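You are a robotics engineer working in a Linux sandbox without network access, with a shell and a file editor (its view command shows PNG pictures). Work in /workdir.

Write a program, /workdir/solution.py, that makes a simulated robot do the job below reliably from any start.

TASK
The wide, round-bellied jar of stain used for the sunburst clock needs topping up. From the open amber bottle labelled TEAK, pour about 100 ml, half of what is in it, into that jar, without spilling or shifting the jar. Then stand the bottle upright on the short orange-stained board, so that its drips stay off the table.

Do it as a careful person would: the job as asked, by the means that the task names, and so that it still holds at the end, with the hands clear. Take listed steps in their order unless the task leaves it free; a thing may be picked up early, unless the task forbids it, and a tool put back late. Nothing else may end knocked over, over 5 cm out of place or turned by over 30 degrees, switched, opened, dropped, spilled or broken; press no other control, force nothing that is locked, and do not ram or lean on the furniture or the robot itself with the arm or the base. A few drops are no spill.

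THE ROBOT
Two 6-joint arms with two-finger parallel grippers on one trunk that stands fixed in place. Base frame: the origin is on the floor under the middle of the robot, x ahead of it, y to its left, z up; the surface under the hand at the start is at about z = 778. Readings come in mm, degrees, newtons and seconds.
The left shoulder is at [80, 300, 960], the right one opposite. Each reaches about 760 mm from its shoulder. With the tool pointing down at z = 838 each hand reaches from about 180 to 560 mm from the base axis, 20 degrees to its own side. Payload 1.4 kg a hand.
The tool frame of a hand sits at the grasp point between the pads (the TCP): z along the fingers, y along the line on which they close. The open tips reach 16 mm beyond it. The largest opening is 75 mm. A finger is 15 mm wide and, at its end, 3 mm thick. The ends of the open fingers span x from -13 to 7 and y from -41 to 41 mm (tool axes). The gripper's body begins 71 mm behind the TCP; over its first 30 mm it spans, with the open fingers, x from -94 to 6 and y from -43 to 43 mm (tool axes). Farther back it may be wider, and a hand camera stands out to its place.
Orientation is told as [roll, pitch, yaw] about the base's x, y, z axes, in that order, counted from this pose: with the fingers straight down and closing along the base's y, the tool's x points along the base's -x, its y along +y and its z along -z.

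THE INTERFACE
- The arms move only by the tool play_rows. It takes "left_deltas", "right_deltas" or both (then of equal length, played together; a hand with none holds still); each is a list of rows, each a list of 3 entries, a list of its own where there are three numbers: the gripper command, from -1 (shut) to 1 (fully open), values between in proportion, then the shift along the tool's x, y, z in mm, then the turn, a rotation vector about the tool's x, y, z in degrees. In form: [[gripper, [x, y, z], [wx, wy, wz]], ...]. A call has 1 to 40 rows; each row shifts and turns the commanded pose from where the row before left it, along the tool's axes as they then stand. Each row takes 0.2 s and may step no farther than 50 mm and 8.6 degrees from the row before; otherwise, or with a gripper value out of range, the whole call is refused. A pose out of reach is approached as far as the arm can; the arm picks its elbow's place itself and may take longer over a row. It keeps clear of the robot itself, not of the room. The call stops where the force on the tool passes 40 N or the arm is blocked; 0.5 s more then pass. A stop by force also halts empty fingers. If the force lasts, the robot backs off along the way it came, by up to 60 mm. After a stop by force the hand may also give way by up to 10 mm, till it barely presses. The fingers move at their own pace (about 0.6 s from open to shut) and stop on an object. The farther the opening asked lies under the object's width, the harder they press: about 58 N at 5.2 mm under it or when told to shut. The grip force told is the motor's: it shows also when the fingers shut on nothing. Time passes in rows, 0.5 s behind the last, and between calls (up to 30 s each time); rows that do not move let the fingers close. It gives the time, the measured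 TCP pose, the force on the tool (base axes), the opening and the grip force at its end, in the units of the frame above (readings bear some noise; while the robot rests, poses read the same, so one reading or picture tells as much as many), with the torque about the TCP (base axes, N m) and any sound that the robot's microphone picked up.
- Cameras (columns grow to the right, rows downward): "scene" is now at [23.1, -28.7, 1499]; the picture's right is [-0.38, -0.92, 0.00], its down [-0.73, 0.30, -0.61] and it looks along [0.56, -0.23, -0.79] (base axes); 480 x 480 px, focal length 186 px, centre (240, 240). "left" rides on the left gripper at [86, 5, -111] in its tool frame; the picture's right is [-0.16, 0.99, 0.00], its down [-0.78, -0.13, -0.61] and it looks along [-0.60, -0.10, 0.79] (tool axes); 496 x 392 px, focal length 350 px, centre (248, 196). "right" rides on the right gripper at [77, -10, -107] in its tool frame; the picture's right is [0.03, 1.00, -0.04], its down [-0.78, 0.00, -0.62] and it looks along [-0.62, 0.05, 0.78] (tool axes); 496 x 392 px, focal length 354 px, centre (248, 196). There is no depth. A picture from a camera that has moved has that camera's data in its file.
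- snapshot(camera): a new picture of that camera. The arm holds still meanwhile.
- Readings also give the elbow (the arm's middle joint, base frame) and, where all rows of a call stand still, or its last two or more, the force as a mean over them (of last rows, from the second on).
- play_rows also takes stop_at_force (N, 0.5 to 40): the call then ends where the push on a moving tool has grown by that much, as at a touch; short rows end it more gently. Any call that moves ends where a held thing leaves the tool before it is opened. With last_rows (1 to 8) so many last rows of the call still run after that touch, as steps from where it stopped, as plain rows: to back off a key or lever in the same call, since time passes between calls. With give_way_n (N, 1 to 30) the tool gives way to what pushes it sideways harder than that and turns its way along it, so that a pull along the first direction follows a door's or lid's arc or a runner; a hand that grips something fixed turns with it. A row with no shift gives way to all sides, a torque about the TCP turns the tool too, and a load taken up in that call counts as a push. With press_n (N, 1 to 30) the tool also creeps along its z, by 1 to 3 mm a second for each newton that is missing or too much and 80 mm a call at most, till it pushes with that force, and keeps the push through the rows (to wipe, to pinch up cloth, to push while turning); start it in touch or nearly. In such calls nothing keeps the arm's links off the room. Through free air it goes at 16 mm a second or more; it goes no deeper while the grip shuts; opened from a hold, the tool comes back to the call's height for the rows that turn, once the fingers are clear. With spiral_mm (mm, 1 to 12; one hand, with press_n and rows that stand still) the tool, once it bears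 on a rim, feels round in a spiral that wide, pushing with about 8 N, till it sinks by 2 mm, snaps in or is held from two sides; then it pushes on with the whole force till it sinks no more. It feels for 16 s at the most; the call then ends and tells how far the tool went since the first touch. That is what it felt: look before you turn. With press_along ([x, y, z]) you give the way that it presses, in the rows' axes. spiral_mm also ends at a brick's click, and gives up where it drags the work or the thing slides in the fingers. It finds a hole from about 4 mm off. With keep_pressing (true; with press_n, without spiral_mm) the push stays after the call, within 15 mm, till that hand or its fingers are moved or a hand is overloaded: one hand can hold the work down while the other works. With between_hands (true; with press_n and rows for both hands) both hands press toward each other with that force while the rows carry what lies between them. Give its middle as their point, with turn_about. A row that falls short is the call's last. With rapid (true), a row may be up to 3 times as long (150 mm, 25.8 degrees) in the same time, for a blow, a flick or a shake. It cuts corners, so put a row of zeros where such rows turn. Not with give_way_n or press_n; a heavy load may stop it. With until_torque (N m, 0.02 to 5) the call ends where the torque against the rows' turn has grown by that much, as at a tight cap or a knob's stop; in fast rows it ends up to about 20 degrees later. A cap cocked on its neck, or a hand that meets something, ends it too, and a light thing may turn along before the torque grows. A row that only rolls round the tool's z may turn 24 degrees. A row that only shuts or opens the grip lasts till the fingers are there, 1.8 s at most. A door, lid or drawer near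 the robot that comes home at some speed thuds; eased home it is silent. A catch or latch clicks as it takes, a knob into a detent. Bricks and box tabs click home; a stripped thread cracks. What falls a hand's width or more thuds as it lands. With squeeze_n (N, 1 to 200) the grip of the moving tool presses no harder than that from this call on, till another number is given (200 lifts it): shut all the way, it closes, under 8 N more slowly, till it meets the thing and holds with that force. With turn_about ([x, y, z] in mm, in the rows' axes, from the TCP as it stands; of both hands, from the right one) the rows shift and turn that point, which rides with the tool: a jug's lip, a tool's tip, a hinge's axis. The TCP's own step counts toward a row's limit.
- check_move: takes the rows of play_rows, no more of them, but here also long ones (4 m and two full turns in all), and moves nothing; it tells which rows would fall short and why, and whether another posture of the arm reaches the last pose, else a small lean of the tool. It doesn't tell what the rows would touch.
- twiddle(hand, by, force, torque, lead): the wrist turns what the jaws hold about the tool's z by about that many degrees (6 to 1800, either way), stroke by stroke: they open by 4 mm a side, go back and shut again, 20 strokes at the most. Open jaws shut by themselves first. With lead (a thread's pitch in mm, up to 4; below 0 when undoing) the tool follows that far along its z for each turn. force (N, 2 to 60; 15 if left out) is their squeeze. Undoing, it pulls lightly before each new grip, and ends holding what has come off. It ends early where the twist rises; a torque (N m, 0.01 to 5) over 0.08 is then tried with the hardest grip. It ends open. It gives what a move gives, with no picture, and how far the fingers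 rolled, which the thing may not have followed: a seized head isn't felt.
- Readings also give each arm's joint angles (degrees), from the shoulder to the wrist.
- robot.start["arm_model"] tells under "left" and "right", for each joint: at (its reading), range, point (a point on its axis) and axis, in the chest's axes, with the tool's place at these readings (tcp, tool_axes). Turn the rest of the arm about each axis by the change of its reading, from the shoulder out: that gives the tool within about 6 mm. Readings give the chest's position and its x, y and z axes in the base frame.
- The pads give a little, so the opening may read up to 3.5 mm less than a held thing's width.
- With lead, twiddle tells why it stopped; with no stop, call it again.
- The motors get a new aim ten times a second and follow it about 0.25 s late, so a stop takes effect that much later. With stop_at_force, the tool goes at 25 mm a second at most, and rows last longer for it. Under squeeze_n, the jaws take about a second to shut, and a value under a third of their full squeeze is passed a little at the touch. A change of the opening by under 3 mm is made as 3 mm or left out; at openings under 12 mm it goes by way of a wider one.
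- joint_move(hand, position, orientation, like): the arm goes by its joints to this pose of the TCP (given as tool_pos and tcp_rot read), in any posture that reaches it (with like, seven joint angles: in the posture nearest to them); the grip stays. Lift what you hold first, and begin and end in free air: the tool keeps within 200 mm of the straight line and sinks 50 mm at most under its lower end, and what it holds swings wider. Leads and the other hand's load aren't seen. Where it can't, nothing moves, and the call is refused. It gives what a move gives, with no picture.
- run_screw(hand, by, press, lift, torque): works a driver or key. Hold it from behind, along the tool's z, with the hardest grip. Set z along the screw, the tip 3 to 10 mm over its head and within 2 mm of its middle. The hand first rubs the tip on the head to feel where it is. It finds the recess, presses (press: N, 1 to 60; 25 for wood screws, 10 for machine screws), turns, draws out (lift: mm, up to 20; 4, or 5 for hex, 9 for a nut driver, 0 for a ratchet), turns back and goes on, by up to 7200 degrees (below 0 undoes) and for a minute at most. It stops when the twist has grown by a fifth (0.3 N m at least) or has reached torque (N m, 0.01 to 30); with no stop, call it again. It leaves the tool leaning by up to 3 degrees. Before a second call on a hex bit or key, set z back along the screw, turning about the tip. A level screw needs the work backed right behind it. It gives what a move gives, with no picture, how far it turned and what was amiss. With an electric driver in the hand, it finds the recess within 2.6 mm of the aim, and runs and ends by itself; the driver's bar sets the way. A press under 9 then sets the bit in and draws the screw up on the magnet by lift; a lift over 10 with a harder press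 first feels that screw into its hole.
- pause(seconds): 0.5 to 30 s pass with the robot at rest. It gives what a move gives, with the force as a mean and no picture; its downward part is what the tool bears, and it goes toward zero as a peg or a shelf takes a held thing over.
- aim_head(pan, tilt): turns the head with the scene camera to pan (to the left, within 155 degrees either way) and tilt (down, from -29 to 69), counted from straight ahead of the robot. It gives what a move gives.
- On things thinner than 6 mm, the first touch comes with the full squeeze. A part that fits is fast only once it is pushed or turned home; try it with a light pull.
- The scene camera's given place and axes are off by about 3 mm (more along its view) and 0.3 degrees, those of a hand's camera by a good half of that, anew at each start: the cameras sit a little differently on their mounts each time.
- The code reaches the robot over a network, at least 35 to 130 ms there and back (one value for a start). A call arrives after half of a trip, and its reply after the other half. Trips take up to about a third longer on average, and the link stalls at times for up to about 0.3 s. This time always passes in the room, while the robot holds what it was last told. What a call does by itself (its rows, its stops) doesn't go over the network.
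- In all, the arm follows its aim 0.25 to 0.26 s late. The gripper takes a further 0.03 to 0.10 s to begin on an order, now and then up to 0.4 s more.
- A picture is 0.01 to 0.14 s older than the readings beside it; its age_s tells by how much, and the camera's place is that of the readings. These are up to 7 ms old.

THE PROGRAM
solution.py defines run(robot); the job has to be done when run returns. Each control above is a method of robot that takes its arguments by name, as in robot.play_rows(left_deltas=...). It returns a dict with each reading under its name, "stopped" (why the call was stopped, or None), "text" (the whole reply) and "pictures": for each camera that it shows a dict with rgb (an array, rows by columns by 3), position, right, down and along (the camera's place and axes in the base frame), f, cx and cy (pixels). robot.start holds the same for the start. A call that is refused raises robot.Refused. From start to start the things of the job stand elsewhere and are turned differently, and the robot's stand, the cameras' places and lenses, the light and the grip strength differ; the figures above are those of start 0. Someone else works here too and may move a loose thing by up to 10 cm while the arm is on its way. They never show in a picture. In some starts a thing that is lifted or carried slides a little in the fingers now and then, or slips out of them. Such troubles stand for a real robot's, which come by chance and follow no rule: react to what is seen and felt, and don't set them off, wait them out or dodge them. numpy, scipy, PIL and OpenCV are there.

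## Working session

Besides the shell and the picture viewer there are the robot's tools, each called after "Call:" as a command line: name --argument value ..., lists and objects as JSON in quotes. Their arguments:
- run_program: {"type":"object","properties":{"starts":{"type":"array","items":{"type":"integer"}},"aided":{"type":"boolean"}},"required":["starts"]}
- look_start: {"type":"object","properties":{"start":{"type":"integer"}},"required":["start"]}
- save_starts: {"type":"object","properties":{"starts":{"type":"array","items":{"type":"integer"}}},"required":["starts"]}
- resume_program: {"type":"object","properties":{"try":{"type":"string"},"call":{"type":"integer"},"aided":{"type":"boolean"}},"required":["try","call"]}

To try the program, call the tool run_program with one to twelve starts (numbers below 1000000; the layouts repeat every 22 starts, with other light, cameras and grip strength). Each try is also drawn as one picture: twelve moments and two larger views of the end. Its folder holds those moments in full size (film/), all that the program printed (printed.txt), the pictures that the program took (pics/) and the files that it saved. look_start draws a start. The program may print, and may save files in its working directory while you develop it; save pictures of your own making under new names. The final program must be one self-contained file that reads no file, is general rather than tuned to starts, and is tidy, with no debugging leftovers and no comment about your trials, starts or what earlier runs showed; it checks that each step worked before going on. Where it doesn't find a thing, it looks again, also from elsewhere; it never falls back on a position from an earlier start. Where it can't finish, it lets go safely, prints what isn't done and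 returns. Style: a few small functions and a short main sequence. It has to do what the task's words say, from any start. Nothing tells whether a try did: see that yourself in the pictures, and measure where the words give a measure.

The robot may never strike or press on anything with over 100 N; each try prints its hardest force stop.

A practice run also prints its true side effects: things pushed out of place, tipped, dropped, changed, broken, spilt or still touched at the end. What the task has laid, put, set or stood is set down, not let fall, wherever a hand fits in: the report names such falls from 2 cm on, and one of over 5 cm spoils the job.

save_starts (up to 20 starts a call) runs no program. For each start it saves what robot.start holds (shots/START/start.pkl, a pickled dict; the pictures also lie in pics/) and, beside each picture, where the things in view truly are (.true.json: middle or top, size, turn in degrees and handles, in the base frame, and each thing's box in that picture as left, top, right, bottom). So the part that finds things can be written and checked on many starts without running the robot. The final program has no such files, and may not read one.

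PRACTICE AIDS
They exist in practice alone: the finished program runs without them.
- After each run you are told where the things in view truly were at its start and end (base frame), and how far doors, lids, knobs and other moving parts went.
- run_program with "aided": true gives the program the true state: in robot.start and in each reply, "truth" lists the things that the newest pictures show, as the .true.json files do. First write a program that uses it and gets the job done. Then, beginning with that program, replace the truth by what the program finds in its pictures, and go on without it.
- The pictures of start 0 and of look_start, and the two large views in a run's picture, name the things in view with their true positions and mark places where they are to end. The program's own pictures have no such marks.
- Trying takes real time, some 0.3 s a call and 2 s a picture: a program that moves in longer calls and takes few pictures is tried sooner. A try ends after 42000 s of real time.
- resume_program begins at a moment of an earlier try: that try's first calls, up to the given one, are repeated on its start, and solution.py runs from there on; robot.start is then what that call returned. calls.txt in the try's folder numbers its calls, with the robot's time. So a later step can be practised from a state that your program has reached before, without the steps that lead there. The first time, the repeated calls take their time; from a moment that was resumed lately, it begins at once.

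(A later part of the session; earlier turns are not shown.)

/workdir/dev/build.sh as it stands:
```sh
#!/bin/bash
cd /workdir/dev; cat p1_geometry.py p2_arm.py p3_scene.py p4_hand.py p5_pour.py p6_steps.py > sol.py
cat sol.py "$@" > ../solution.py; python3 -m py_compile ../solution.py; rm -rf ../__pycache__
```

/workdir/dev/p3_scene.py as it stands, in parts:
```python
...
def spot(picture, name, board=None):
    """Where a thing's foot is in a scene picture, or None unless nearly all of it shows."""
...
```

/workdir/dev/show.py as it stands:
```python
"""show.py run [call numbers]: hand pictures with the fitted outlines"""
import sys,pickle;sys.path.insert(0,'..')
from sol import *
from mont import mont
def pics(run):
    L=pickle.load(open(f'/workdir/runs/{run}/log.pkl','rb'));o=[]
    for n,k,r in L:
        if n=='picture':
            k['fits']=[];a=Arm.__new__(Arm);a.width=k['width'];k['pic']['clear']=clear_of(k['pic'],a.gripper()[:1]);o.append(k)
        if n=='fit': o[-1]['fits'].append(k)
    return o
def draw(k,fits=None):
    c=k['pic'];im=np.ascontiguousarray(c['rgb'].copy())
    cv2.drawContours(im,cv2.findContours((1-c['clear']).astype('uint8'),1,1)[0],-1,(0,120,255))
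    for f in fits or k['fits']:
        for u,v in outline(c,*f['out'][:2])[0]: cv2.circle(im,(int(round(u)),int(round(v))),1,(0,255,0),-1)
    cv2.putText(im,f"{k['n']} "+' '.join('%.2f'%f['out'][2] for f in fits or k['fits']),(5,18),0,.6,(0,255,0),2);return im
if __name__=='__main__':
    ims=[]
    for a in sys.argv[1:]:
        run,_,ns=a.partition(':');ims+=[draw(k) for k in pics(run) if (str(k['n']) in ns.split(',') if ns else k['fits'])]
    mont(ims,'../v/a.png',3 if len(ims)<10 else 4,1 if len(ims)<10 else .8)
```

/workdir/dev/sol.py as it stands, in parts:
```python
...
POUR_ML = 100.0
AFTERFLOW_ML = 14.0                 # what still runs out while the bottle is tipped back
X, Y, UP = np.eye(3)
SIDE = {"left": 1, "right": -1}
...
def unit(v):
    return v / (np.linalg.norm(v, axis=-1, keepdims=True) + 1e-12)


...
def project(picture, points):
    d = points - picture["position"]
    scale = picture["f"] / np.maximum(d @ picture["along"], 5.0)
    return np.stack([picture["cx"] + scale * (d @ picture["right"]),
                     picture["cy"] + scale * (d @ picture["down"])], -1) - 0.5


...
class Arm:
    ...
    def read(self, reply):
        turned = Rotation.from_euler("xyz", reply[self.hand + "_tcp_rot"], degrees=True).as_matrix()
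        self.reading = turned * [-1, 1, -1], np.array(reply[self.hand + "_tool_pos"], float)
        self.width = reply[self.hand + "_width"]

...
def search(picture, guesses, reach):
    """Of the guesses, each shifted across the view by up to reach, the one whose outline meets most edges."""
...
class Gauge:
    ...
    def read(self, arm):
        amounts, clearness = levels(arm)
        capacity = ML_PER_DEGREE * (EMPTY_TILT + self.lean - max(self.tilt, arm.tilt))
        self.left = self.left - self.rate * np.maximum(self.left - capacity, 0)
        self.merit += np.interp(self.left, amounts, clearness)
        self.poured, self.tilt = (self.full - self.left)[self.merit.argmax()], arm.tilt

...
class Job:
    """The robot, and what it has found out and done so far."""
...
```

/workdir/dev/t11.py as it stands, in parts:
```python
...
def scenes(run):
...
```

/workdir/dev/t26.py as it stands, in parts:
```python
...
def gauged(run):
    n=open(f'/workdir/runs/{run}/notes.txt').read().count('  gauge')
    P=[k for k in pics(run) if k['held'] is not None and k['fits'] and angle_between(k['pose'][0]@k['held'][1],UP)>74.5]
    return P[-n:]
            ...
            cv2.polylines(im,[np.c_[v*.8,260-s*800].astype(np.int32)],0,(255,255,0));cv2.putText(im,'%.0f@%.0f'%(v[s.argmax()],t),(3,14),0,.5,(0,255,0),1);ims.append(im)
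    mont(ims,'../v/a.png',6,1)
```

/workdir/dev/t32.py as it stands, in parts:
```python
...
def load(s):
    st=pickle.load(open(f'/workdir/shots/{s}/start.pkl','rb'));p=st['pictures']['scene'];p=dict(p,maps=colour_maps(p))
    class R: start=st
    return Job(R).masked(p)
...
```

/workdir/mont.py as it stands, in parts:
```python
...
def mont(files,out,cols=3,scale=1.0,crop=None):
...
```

```bash
cd /workdir/runs; grep -E "spot|confirm|TROUBLE" 018_start229/notes.txt | head -14| cut -c1-150;grep -E "spot|offsets|TROUBLE" 018_start226/notes.txt | head -20| cut -c1-150; for r in 018_*; do echo -n "$r "; grep gauge $r/notes.txt | awk '{printf "%s ",$6; l=$0} END{print "|",l}'; done
```

```text
#3  spot jar [691.2  57.5 778. ] score 0.86 
#4  spot bottle [ 496.2 -218.1  778. ] score 0.73 
#7  confirm bottle - 0.73 0.74
#10  confirm bottle - 0.73 0.72
#13  confirm bottle - 0.72 0.71
#16  confirm bottle - 0.72 0.66
#19  confirm bottle - 0.44 0.15
TROUBLE the bottle seems to have been moved
#23  spot jar [690.6  57.5 778. ] score 0.88 
#24  spot bottle [ 495.6 -217.5  778. ] score 0.75 
#27  confirm bottle - 0.75 0.74
#30  confirm bottle - 0.75 0.75
#34  confirm bottle - 0.73 0.72
#38  confirm bottle - 0.74 0.64
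#3  spot jar None  
#7  spot jar [ 138.1 -910.   778. ] score 0.91 
#8  spot bottle [  28.1 -725.7  778. ] score 0.66 
  offsets [-0.5  1.8 -0.4 -1.4  1.2  2.8] foot [  32.8 -704.5  784.1] 
  offsets [-0.5  0.8 -1.  -1.1  0.1  1.7] foot [  34.1 -710.   788.1] 
  offsets [-0.5  0.7 -1.2 -0.9  0.2  2.1] foot [  34.4 -712.5  787.3] 
  offsets [-0.6  0.7 -1.2 -0.8  0.2  1.9] foot [  34.7 -713.1  786.6] 
  offsets [-0.6  0.7 -1.2 -0.9  0.1  2.2] foot [  35.4 -713.4  787.2] 
TROUBLE the cameras disagree about where the bottle stands
#29  spot jar None  
#33  spot jar [ 138.1 -910.   778. ] score 0.91 
#34  spot bottle [  28.1 -727.5  778. ] score 0.67 
  offsets [-0.6  1.5 -0.4 -2.6 -0.3  2.5] foot [  35.8 -712.2  791.3] 
  offsets [-0.5  0.8 -1.  -1.2  0.3  1.8] foot [  33.9 -710.2  788.2] 
  offsets [-0.5  0.7 -1.3 -1.   0.2  2.2] foot [  34.5 -712.6  787.9] 
  offsets [-0.5  0.8 -1.2 -0.6  0.3  1.9] foot [  34.2 -712.9  786.5] 
  offsets [-0.6  0.7 -1.2 -1.   0.1  2.3] foot [  35.4 -714.1  787.7] 
#113  spot board None  
#118  spot board [ 255.7 -662.5  778. ] score 0.82 
#145  spot bottle [ 254.4 -661.3  794. ] score 0.61 
018_start220 0 0 0 0 0 0 0 1 2 5 11 18 25 35 46 57 67 77 89 98 |   gauge 105.1 tilt 88.9 poured 98 full 203 lean 0.1 rate 0.19 merit 0.77 dt 0.03
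018_start222 0 0 0 0 0 0 0 0 1 4 9 15 25 33 45 54 68 79 90 99 |   gauge 100.0 tilt 89.2 poured 99 full 199 lean 0.0 rate 0.21 merit 0.61 dt 0.02
018_start223 0 0 0 0 0 0 0 0 2 6 8 16 24 31 40 52 59 69 80 91 100 |   gauge 95.5 tilt 90.0 poured 100 full 196 lean -0.1 rate 0.17 merit 1.15 dt 0.03
018_start224 0 0 0 0 0 0 0 0 2 4 4 7 11 17 26 35 46 56 66 77 88 96 |   gauge 96.8 tilt 90.4 poured 96 full 193 lean 0.9 rate 0.19 merit 0.69 dt 0.03
018_start225 0 0 0 0 0 0 0 0 2 4 8 13 20 27 33 46 57 68 80 91 100 |   gauge 95.6 tilt 89.9 poured 100 full 196 lean 0.2 rate 0.19 merit 0.88 dt 0.03
018_start226 0 0 0 0 0 0 0 0 5 10 17 24 32 42 52 61 71 81 93 103 |   gauge 97.8 tilt 89.7 poured 103 full 201 lean -0.7 rate 0.17 merit 1.19 dt 0.03
018_start229 0 0 0 0 0 0 0 1 6 12 17 23 30 40 50 62 70 84 96 103 |   gauge 94.3 tilt 89.0 poured 103 full 197 lean -0.5 rate 0.19 merit 1.50 dt 0.03
018_start230 0 0 0 0 0 0 0 1 2 8 12 20 29 39 48 58 69 79 91 100 |   gauge 98.1 tilt 89.5 poured 100 full 198 lean -0.1 rate 0.19 merit 0.52 dt 0.03
018_start231 0 0 0 0 0 0 0 0 3 6 12 17 25 33 44 54 63 76 86 97 106 |   gauge 92.9 tilt 90.0 poured 106 full 199 lean 0.2 rate 0.21 merit 0.87 dt 0.03
018_start233 0 0 0 0 0 0 0 1 2 7 10 15 23 31 41 51 62 74 84 96 105 |   gauge 97.6 tilt 89.4 poured 105 full 203 lean 0.1 rate 0.19 merit 1.19 dt 0.03
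018_start235 0 0 0 0 0 0 0 0 5 9 14 21 30 35 45 56 68 79 89 96 |   gauge 100.5 tilt 89.0 poured 96 full 196 lean -0.5 rate 0.17 merit 0.98 dt 0.03
018_start241 0 0 0 0 0 0 0 0 1 2 5 11 18 25 36 43 53 62 75 86 97 107 |   gauge 90.5 tilt 90.3 poured 107 full 197 lean 0.1 rate 0.19 merit 0.79 dt 0.03
```

View /workdir/runs/018_start229/film.png

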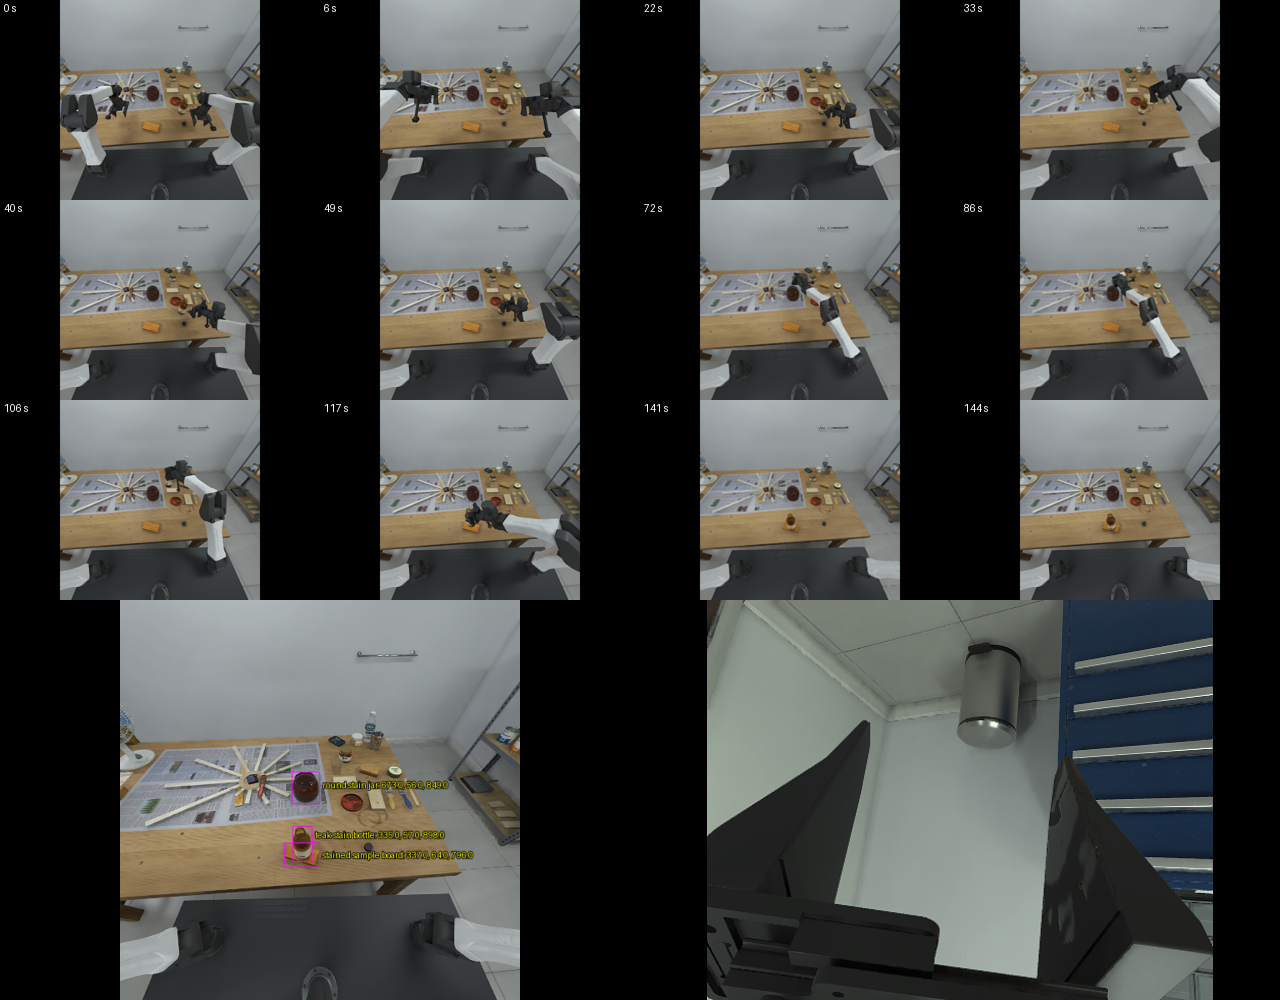

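```bash
cd /workdir/dev; cat > t36.py <<'E'
from t26 import *
ims=[]
for run in sys.argv[1:]:
    P=gauged(run);A=pics(run)
    for k in [P[i] for i in (4,7,9,12,15,-2,-1)]+[A[-3]]:
        im=np.ascontiguousarray((255*(k['pic']['rgb']/255)**.5).astype('uint8'));cv2.putText(im,'%d'%k['n'],(3,14),0,.5,(0,255,0),1);ims.append(im)
mont(ims,'../v/a.png',4,.9)
E
python3 t36.py 018_start229 018_start220
```

```text
(no output)
```

View /workdir/v/a.png

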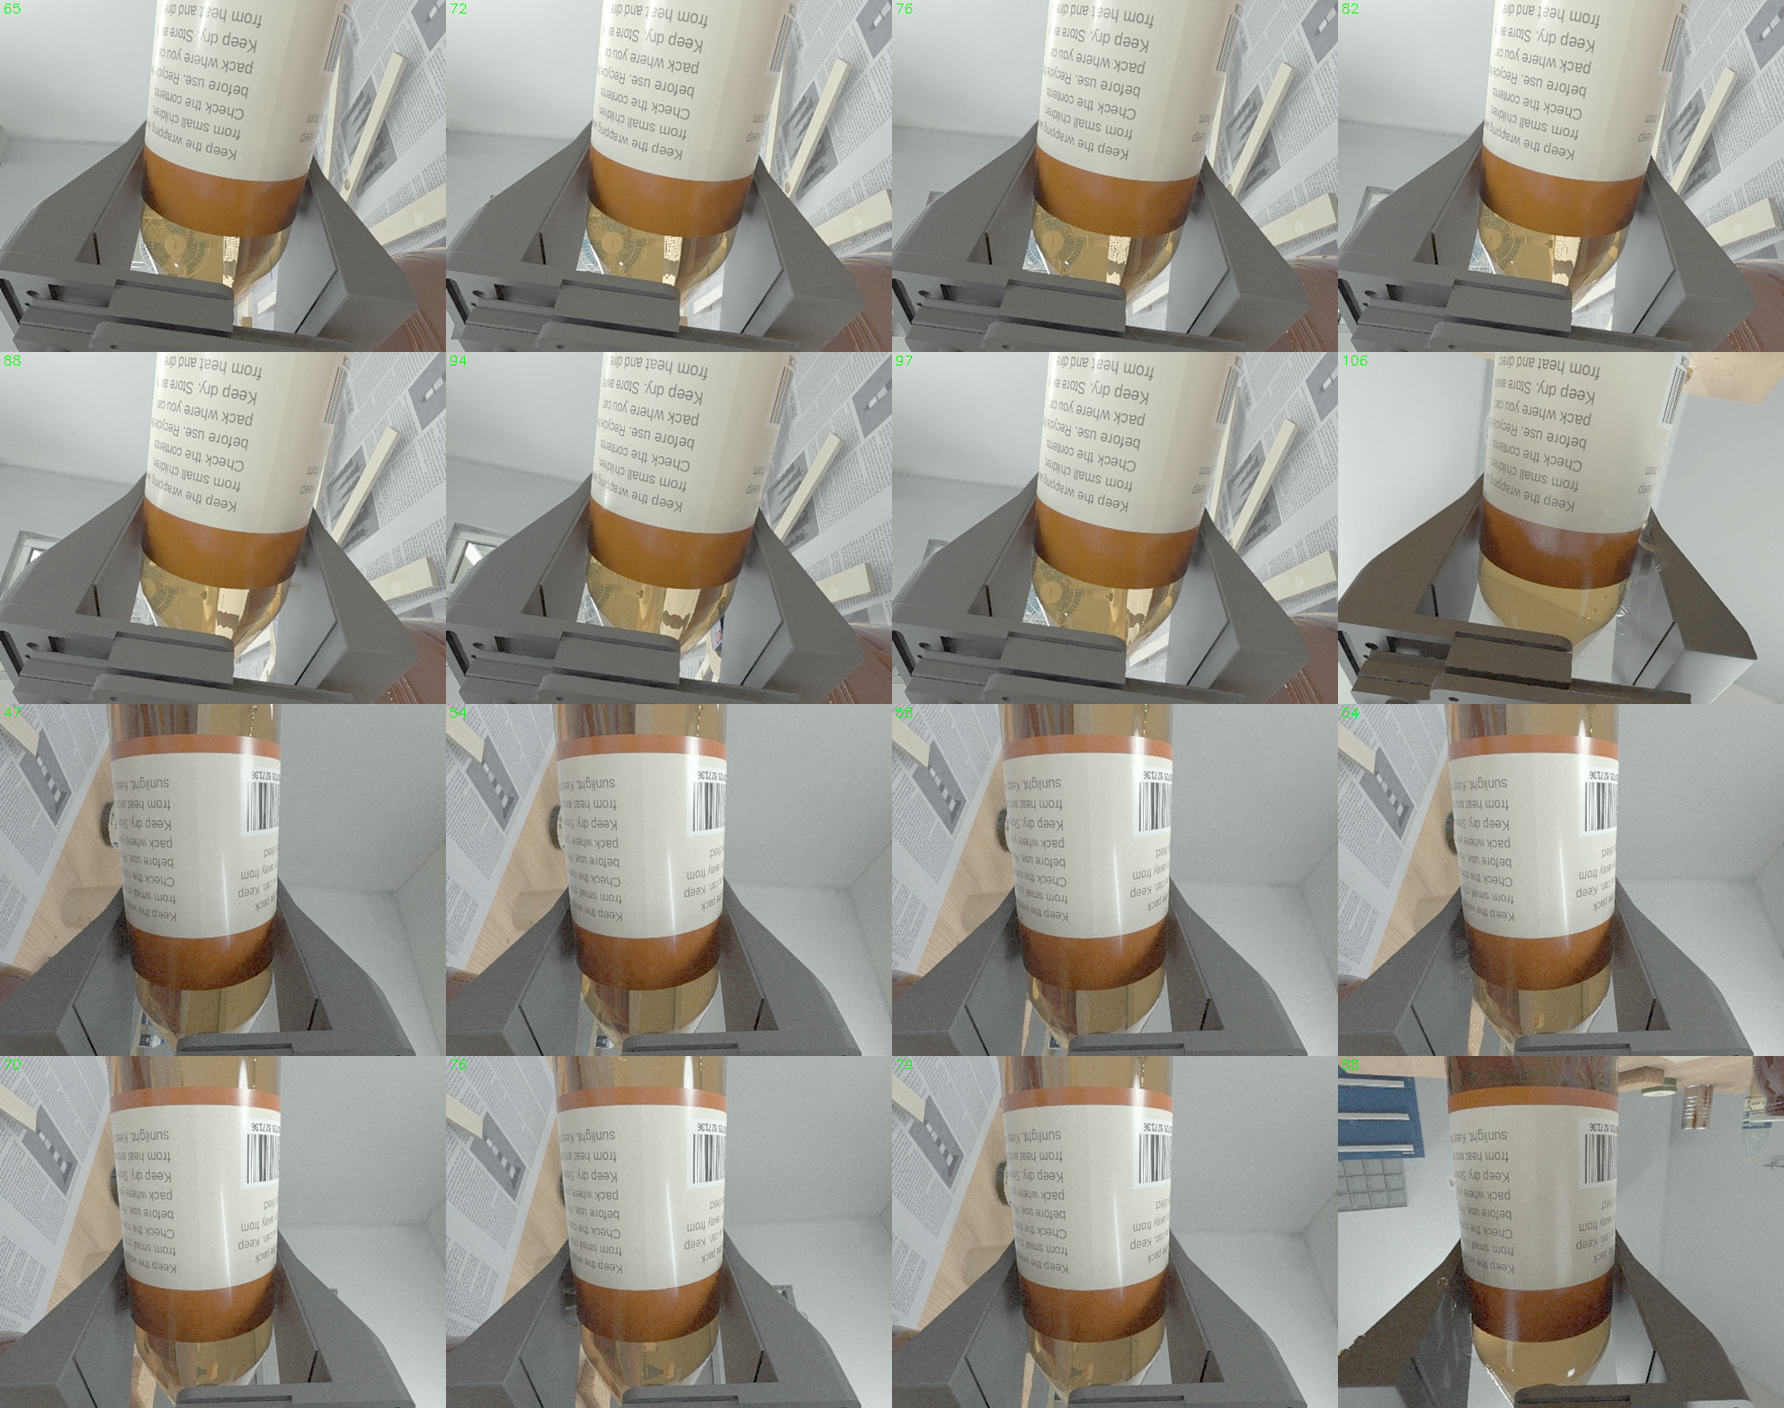

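```bash
cd /workdir/dev; ls ../runs/018_start220/film; cat > t37.py <<'E'
from t11 import *
ims=[]
for d in sorted(glob.glob('/workdir/runs/'+sys.argv[1]+'*'))[:int(sys.argv[2])]:
    run=d.split('/')[-1];S=scenes(run);a=next(p for p in S if spot(p,'jar') is not None);b=S[-1];f=spot(a,'jar')
    for p in (a,b):
        u,v=project(p,f).astype(int);ims.append(cv2.resize(np.ascontiguousarray(p['rgb'][v-40:v+40,u-40:u+40]),None,fx=4,fy=4,interpolation=cv2.INTER_CUBIC))
    A,B=[i.astype('f4') for i in ims[-2:]];ims.append(np.clip(128+3*(B*np.median(A/(B+1),(0,1))-A),0,255).astype('uint8'))
mont(ims,'../v/a.png',6,.9)
E
python3 t37.py 018 10
```

```text
00_0s.png
01_14s.png
02_21s.png
03_30s.png
04_49s.png
05_68s.png
06_78s.png
07_93s.png
08_102s.png
09_113s.png
10_129s.png
11_131s.png
```

View /workdir/v/a.png

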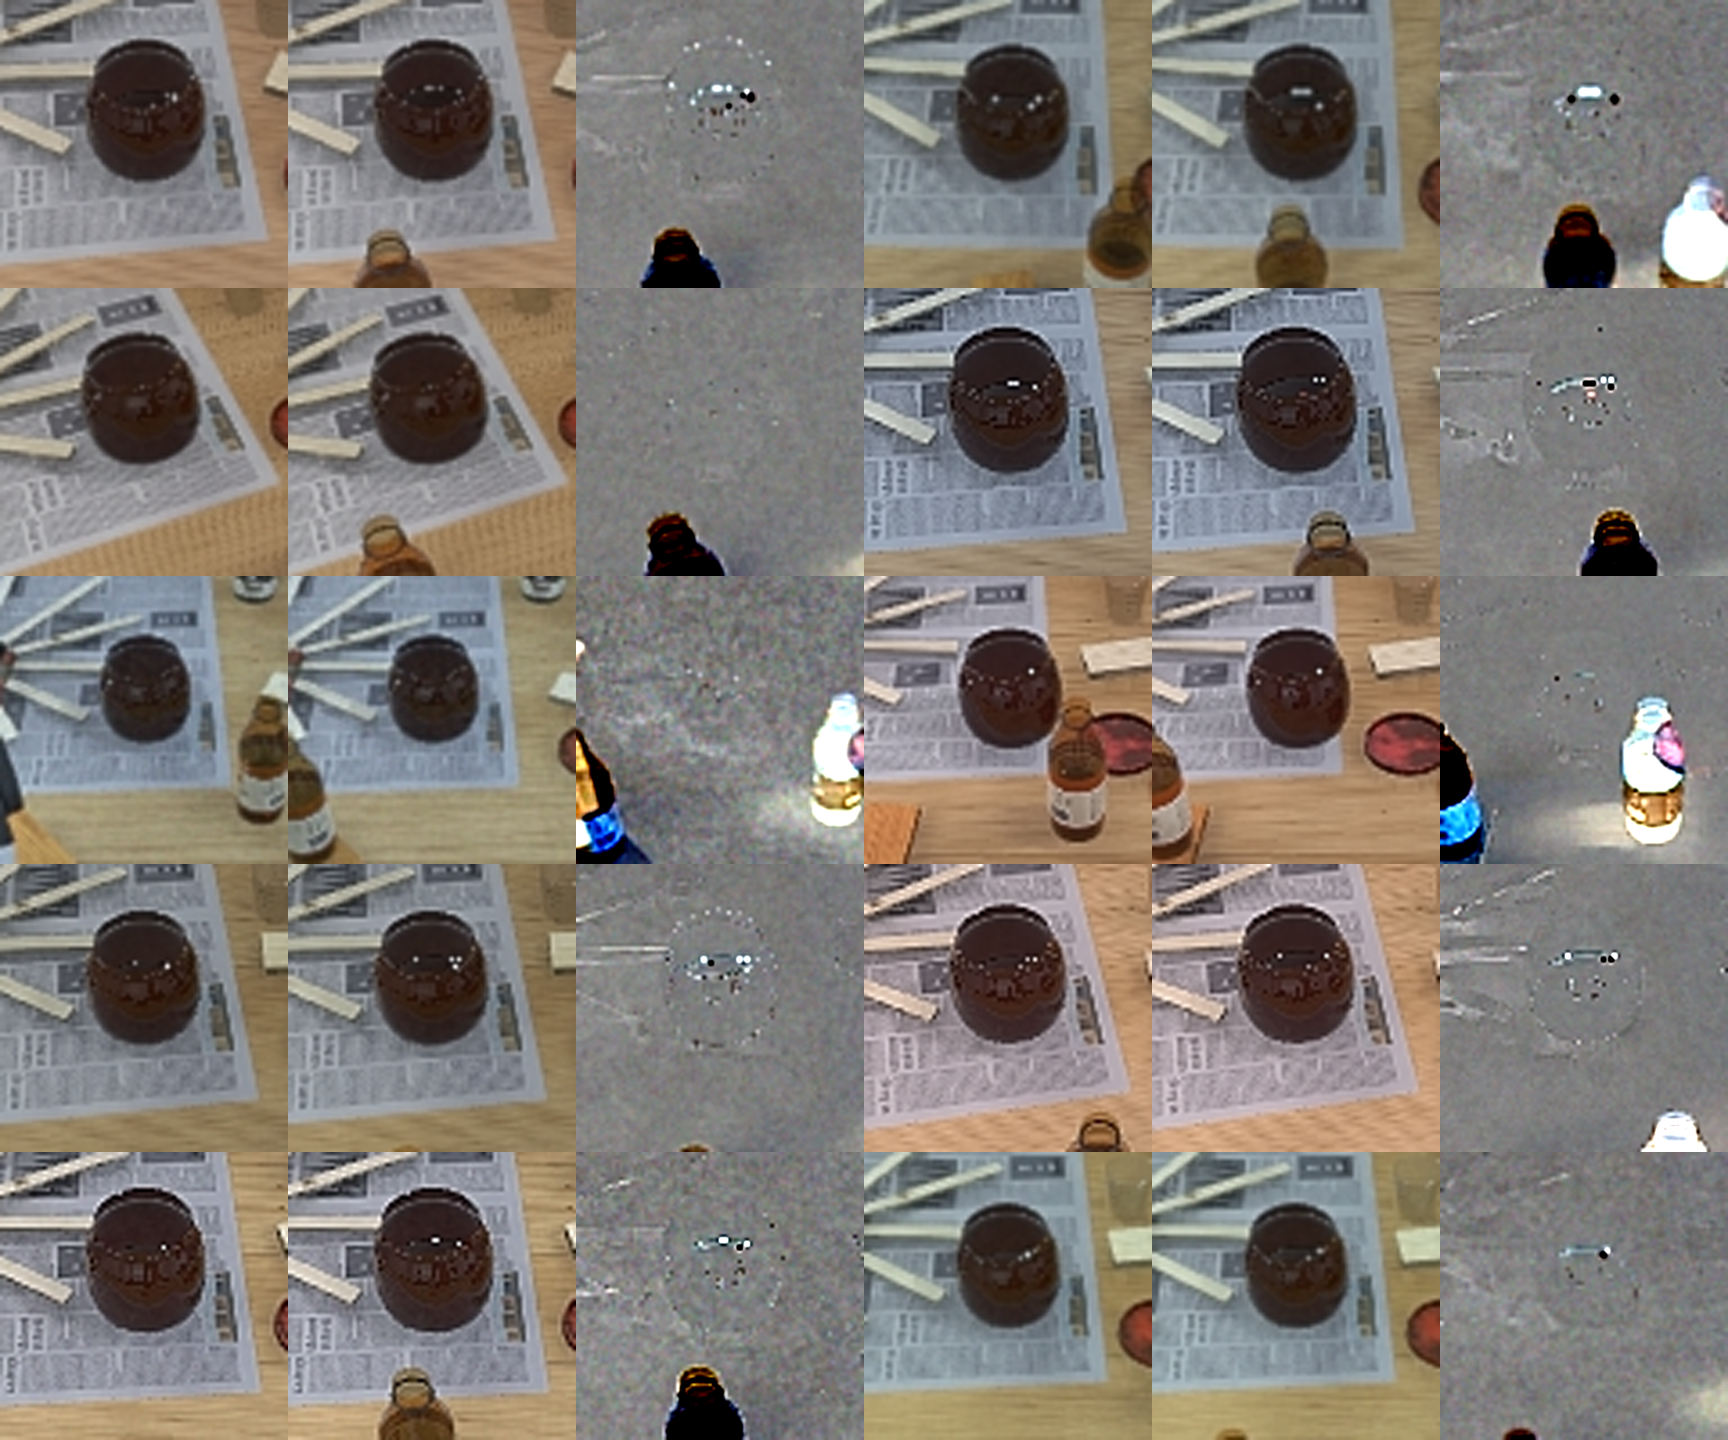

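```bash
cd /workdir/dev; cat > x_tests.py <<'E'

_run2=run
def run(robot):
    global over_mouth,spot
    T=robot.start['truth'];T={x['name']:x for x in (T['things'] if isinstance(T,dict) else T)}
    key=round(T['teak stain bottle']['centre'][0])
    if key in (460,254,480):    # measure the gauge: pour beside the jar, the report tells the ml
        om=over_mouth
        over_mouth=lambda hand,jar: om(hand,jar)+np.array([-60,SIDE[hand]*140,0])
    if key in (435,339,500):    # stale jar
        done=set();f0=Job.find;c0=Job.confirm
        def find(s,name):
            foot=f0(s,name)
            if name=='jar' and 'hit' not in done:
                d={435:np.array([-22.,5,0]),339:np.array([-50.,-80,0]),500:np.array([-90.,-30,0])}[key]
                s.places[name]=foot=foot+d;s.views[name]=dict(s.views[name],position=s.views[name]['position']+d)
            return foot
        def confirm(s,name,*b):
            if name=='jar' and key==339 and 'skip' not in done: return done.add('skip')
            if name=='jar': done.add('hit')
            c0(s,name,*b)
        Job.find=find;Job.confirm=confirm
    _run2(robot)
E
./build.sh wrap.py x_tests.py
```

```text
(no output)
```

Call:
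run_program --starts '[106,4,229,222,231,225]' --aided true

```text
start 106: the program ran to its end; ended at 196 s after 136 calls; force stops 0; side effects: spilled 90 ml or g; something was spilt; picture: runs/019_start106/film.png
truly, at the start (base frame, mm): teak stain bottle middle [460.0, -181.0, 880.0], turned 62.0 degrees; round stain jar middle [595.0, 5.0, 847.0], turned -90.0 degrees; stained sample board middle [385.0, -65.0, 794.0], turned -65.0 degrees; lid middle [318.0, -189.0, 794.0], turned -39.0 degrees; pencilled offcut middle [566.0, -269.0, 795.0], turned -33.0 degrees; wide wax brush middle [575.0, -393.0, 791.0], turned 10.0 degrees; red jar lid middle [646.0, -137.0, 793.0], turned -135.0 degrees; stirring stick middle [627.0, -505.0, 788.0], turned -1.0 degrees; red stain brush middle [718.0, 309.0, 813.0], turned -2.0 degrees; sanding block middle [728.0, -353.0, 801.0], turned -76.0 degrees; pine trial board middle [773.0, -152.0, 794.0], turned -92.0 degrees; stained batten middle [796.0, 433.0, 791.0], turned -91.0 degrees; sunburst wall clock middle [832.0, 470.0, 803.0], turned -91.0 degrees
truly, at the end (base frame, mm): teak stain bottle middle [376.0, -64.0, 896.0], turned 139.0 degrees; round stain jar middle [595.0, 5.0, 847.0], turned -90.0 degrees; stained sample board middle [385.0, -65.0, 794.0], turned -65.0 degrees
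Trying again: the cameras disagree about where the bottle stands.
Poured about 96 ml; the bottle stands on the board.

start 4: the program ran to its end; ended at 228 s after 155 calls; force stops 0; side effects: spilled 81 ml or g; spilled 17 ml, which were soaked up; something was spilt; picture: runs/019_start4/film.png
truly, at the start (base frame, mm): teak stain bottle middle [254.0, -116.0, 870.0], turned -119.0 degrees; round stain jar middle [655.0, 24.0, 837.0], turned -92.0 degrees; stained sample board middle [379.0, -1.0, 784.0], turned -79.0 degrees; lid middle [347.0, -304.0, 784.0], turned -69.0 degrees; pencilled offcut middle [561.0, -338.0, 785.0], turned 4.0 degrees; red jar lid middle [584.0, -204.0, 783.0], turned -143.0 degrees; wide wax brush middle [592.0, -437.0, 781.0], turned -4.0 degrees; blue stain brush middle [560.0, -501.0, 781.0], turned -2.0 degrees; red stain brush middle [724.0, 260.0, 803.0], turned -3.0 degrees; stirring stick middle [612.0, -551.0, 778.0], turned -2.0 degrees; pine trial board middle [721.0, -216.0, 784.0], turned -80.0 degrees; sanding block middle [756.0, -391.0, 791.0], turned -88.0 degrees; stained batten middle [806.0, 382.0, 781.0], turned -92.0 degrees; sunburst wall clock middle [842.0, 418.0, 793.0], turned -92.0 degrees; wax tin lid middle [771.0, -513.0, 800.0], turned -78.0 degrees
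truly, at the end (base frame, mm): teak stain bottle middle [379.0, -5.0, 886.0], turned -81.0 degrees; round stain jar middle [655.0, 24.0, 837.0], turned -92.0 degrees; stained sample board middle [379.0, -1.0, 784.0], turned -79.0 degrees
Trying again: the bottle has slid in the fingers.
Poured about 105 ml; the bottle stands on the board.

start 229: the program ran to its end; ended at 143 s after 126 calls; force stops 0; side effects: spilled 92 ml or g; spilled 10 ml, which were soaked up; something was spilt; picture: runs/019_start229/film.png
truly, at the start (base frame, mm): teak stain bottle middle [480.0, -217.0, 882.0], turned 107.0 degrees; round stain jar middle [673.0, 56.0, 850.0], turned -87.0 degrees; stained sample board middle [337.0, 64.0, 796.0], turned -108.0 degrees; lid middle [361.0, -218.0, 796.0], turned -77.0 degrees; red stain brush middle [721.0, 297.0, 816.0], turned 2.0 degrees; pencilled offcut middle [630.0, -310.0, 797.0], turned -1.0 degrees; red jar lid middle [612.0, -182.0, 795.0], turned -52.0 degrees; wide wax brush middle [651.0, -394.0, 793.0], turned -6.0 degrees; stained batten middle [791.0, 426.0, 793.0], turned -87.0 degrees; sunburst wall clock middle [825.0, 464.0, 805.0], turned -87.0 degrees
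truly, at the end (base frame, mm): teak stain bottle middle [334.0, 60.0, 898.0], turned 139.0 degrees; round stain jar middle [672.0, 56.0, 850.0], turned -87.0 degrees; stained sample board middle [337.0, 64.0, 796.0], turned -108.0 degrees
Trying again: the bottle seems to have been moved.
Poured about 105 ml; the bottle stands on the board.

start 222: the program ran to its end; ended at 137 s after 111 calls; force stops 0; side effects: none; picture: runs/019_start222/film.png
truly, at the start (base frame, mm): teak stain bottle middle [435.0, -110.0, 873.0], turned 85.0 degrees; round stain jar middle [653.0, -11.0, 841.0], turned -97.0 degrees; stained sample board middle [398.0, 2.0, 787.0], turned 6.0 degrees; lid middle [340.0, -229.0, 787.0], turned -61.0 degrees; pencilled offcut middle [541.0, -356.0, 788.0], turned -8.0 degrees; red jar lid middle [568.0, -202.0, 786.0], turned -137.0 degrees; wide wax brush middle [530.0, -447.0, 784.0], turned 0.0 degrees; blue stain brush middle [548.0, -526.0, 784.0], turned -5.0 degrees; pine trial board middle [708.0, -257.0, 787.0], turned -92.0 degrees; stirring stick middle [567.0, -581.0, 781.0], turned -7.0 degrees; red stain brush middle [739.0, 219.0, 807.0], turned -7.0 degrees; sanding block middle [733.0, -442.0, 794.0], turned -95.0 degrees; mixing cup middle [813.0, -287.0, 815.0], turned -152.0 degrees; stained batten middle [829.0, 335.0, 784.0], turned -97.0 degrees
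truly, at the end (base frame, mm): teak stain bottle middle [398.0, 2.0, 889.0], turned 73.0 degrees; round stain jar middle [653.0, -11.0, 841.0], turned -97.0 degrees; stained sample board middle [398.0, 2.0, 787.0], turned 6.0 degrees
Trying again: the jar seems to have been moved.
Poured about 96 ml; the bottle stands on the board.

start 231: the program ran to its end; ended at 154 s after 126 calls; force stops 0; side effects: none; picture: runs/019_start231/film.png
truly, at the start (base frame, mm): teak stain bottle middle [339.0, -126.0, 882.0], turned 130.0 degrees; round stain jar middle [701.0, -31.0, 849.0], turned -95.0 degrees; stained sample board middle [417.0, 3.0, 796.0], turned 164.0 degrees; lid middle [374.0, -255.0, 796.0], turned -142.0 degrees; pencilled offcut middle [572.0, -382.0, 797.0], turned 27.0 degrees; red jar lid middle [630.0, -230.0, 795.0], turned -111.0 degrees; wide wax brush middle [615.0, -488.0, 793.0], turned -7.0 degrees; blue stain brush middle [610.0, -548.0, 793.0], turned -3.0 degrees; stirring stick middle [589.0, -601.0, 790.0], turned -3.0 degrees; pine trial board middle [772.0, -272.0, 796.0], turned -84.0 degrees; red stain brush middle [781.0, 202.0, 816.0], turned -6.0 degrees; sanding block middle [812.0, -419.0, 803.0], turned -80.0 degrees
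truly, at the end (base frame, mm): teak stain bottle middle [419.0, 3.0, 898.0], turned 154.0 degrees; round stain jar middle [701.0, -31.0, 849.0], turned -95.0 degrees; stained sample board middle [417.0, 3.0, 796.0], turned 164.0 degrees
Trying again: the jar seems to have been moved.
Poured about 96 ml; the bottle stands on the board.

start 225: the program ran to its end; ended at 147 s after 118 calls; force stops 0; side effects: none; picture: runs/019_start225/film.png
truly, at the start (base frame, mm): teak stain bottle middle [500.0, 513.0, 880.0], turned -129.0 degrees; round stain jar middle [498.0, 761.0, 847.0], turned -41.0 degrees; stained sample board middle [220.0, 649.0, 794.0], turned 90.0 degrees; lid middle [543.0, 392.0, 794.0], turned -22.0 degrees
truly, at the end (base frame, mm): teak stain bottle middle [215.0, 650.0, 896.0], turned -130.0 degrees; round stain jar middle [498.0, 761.0, 847.0], turned -41.0 degrees; stained sample board middle [220.0, 649.0, 794.0], turned 90.0 degrees
Trying again: the jar seems to have been moved.
Poured about 99 ml; the bottle stands on the board.
```

```bash
cd /workdir/dev; cat > t38.py <<'E'
import glob,re,pickle
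from sol import *
o=[]
for d in sorted(glob.glob('/workdir/runs/01[578]*')+glob.glob('/workdir/runs/02*')):
    try: L=open(d+'/notes.txt').read().splitlines()
    except: continue
    eye=np.array(__import__('json').load(open(sorted(glob.glob(d+'/pics/*scene*.json'))[0])).get('position',[0,0,1499]));last=None
    v=lambda s:np.array(s.split(),float)
    for l in L:
        if m:=re.search(r'spot bottle \[(.*?)\]',l): b=v(m[1])
        if m:=re.search(r'offsets .* foot \[(.*?)\]',l): last=v(m[1])-b,unit(b+80*UP-eye)
    o.append((round(float(np.linalg.norm(np.cross(*last))),1),round(float(np.linalg.norm(last[0][:2])),1),d.split('start')[1]))
print(eye,sorted(o))
E
python3 t38.py
```

```text
[ 3.4500e+01 -6.0000e-01  1.5077e+03] [(1.4, 2.0, '224'), (1.9, 7.2, '13'), (2.3, 6.4, '233'), (2.5, 8.9, '137'), (4.0, 3.5, '104'), (4.2, 2.5, '230'), (4.3, 3.5, '117'), (4.3, 8.1, '231'), (4.7, 3.5, '225'), (4.7, 6.1, '220'), (4.9, 2.7, '10'), (5.1, 4.9, '222'), (5.2, 3.2, '241'), (5.4, 6.8, '118'), (5.7, 7.0, '107'), (6.0, 3.9, '102'), (6.7, 2.3, '105'), (6.7, 7.8, '6'), (7.4, 6.4, '4'), (7.4, 7.4, '235'), (7.7, 6.9, '15'), (7.9, 10.5, '11'), (8.1, 11.8, '100'), (8.8, 16.1, '9'), (8.9, 15.3, '226'), (9.0, 7.2, '21'), (9.0, 12.0, '223'), (9.3, 16.1, '106'), (10.3, 9.1, '111'), (12.2, 14.1, '108'), (12.9, 19.5, '229'), (14.3, 25.0, '135')]
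```

```bash
cd /workdir/dev; sed -i 's/AFTERFLOW_ML = 14.0/AFTERFLOW_ML = 10.0/' p1_geometry.py; ./build.sh; awk 'length>116{print FILENAME":"FNR": "length}' p?_*.py; python3 -m pyflakes sol.py 2>&1 | head; python3 - <<'E'
import ast,re
s=open('sol.py').read();t=ast.parse(s)
for n in ast.walk(t):
    if isinstance(n,(ast.FunctionDef,ast.ClassDef)):
        c=len(re.findall(r'\b'+n.name+r'\b',s))
        if c<2 or (n.end_lineno-n.lineno>20 and isinstance(n,ast.FunctionDef)) or (not ast.get_docstring(n) and n.end_lineno-n.lineno>2): print(n.name,c,n.end_lineno-n.lineno,bool(ast.get_docstring(n)))
for c in set(re.findall(r'\b[A-Z][A-Z_]+\b',s)):
    if len(re.findall(r'\b'+c+r'\b',s))<2: print('unused',c)
E
grep -n -i -E "start|trial|run[s ]|debug|truth" sol.py
```

```text
p2_arm.py:87: 122
p3_scene.py:29: 123
p3_scene.py:37: 118
p3_scene.py:39: 120
p3_scene.py:41: 119
p4_hand.py:60: 120
p4_hand.py:63: 118
p4_hand.py:101: 118
python3.13: No module named pyflakes
project 6 4 False
sample 7 3 False
board_probes 2 5 False
refine 3 27 True
rise 5 3 False
top_up_jar 2 10 False
stand_on_board 2 15 False
run 4 13 False
__init__ 3 8 False
read 9 3 False
play 7 13 False
agreement 2 4 False
__init__ 3 5 False
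read 9 5 False
__init__ 3 10 False
unused INTER_LINEAR
14:AFTERFLOW_ML = 10.0                 # what still runs out while the bottle is tipped back
166:        self.read(robot.start)
168:        (rotation, position), camera = self.reading, robot.start["pictures"][hand]
234:        base, start = arm_base(self.hand), self.aim
235:        a, b = ((p + r @ WRIST - base) * [1, 1, 0] for r, p in (start, end))
237:        rest = turn_vector(turn(UP, -swing) @ end[0] @ start[0].T)
238:        way = max(np.linalg.norm(end[1] - start[1]), np.linalg.norm(b - a), 4 * (abs(swing) + np.linalg.norm(rest)))
241:            r = turn(UP, s * swing) @ turn(rest, s) @ start[0]
243:            aims.append((r, np.r_[p[:2], (1 - s) * start[1][2] + s * end[1][2]]))
498:    """Tells how much has run out of the bottle as it is tipped step by step.
643:        self.pan, self.tilt = robot.start["head pan, tilt"]
645:        self.eye = robot.start["pictures"]["scene"]["position"]
752:    """Tips the bottle step by step until enough has run out or its lip strays from the target."""
790:        raise Trouble(f"only {job.gauge.poured:.0f} ml have run out")
```

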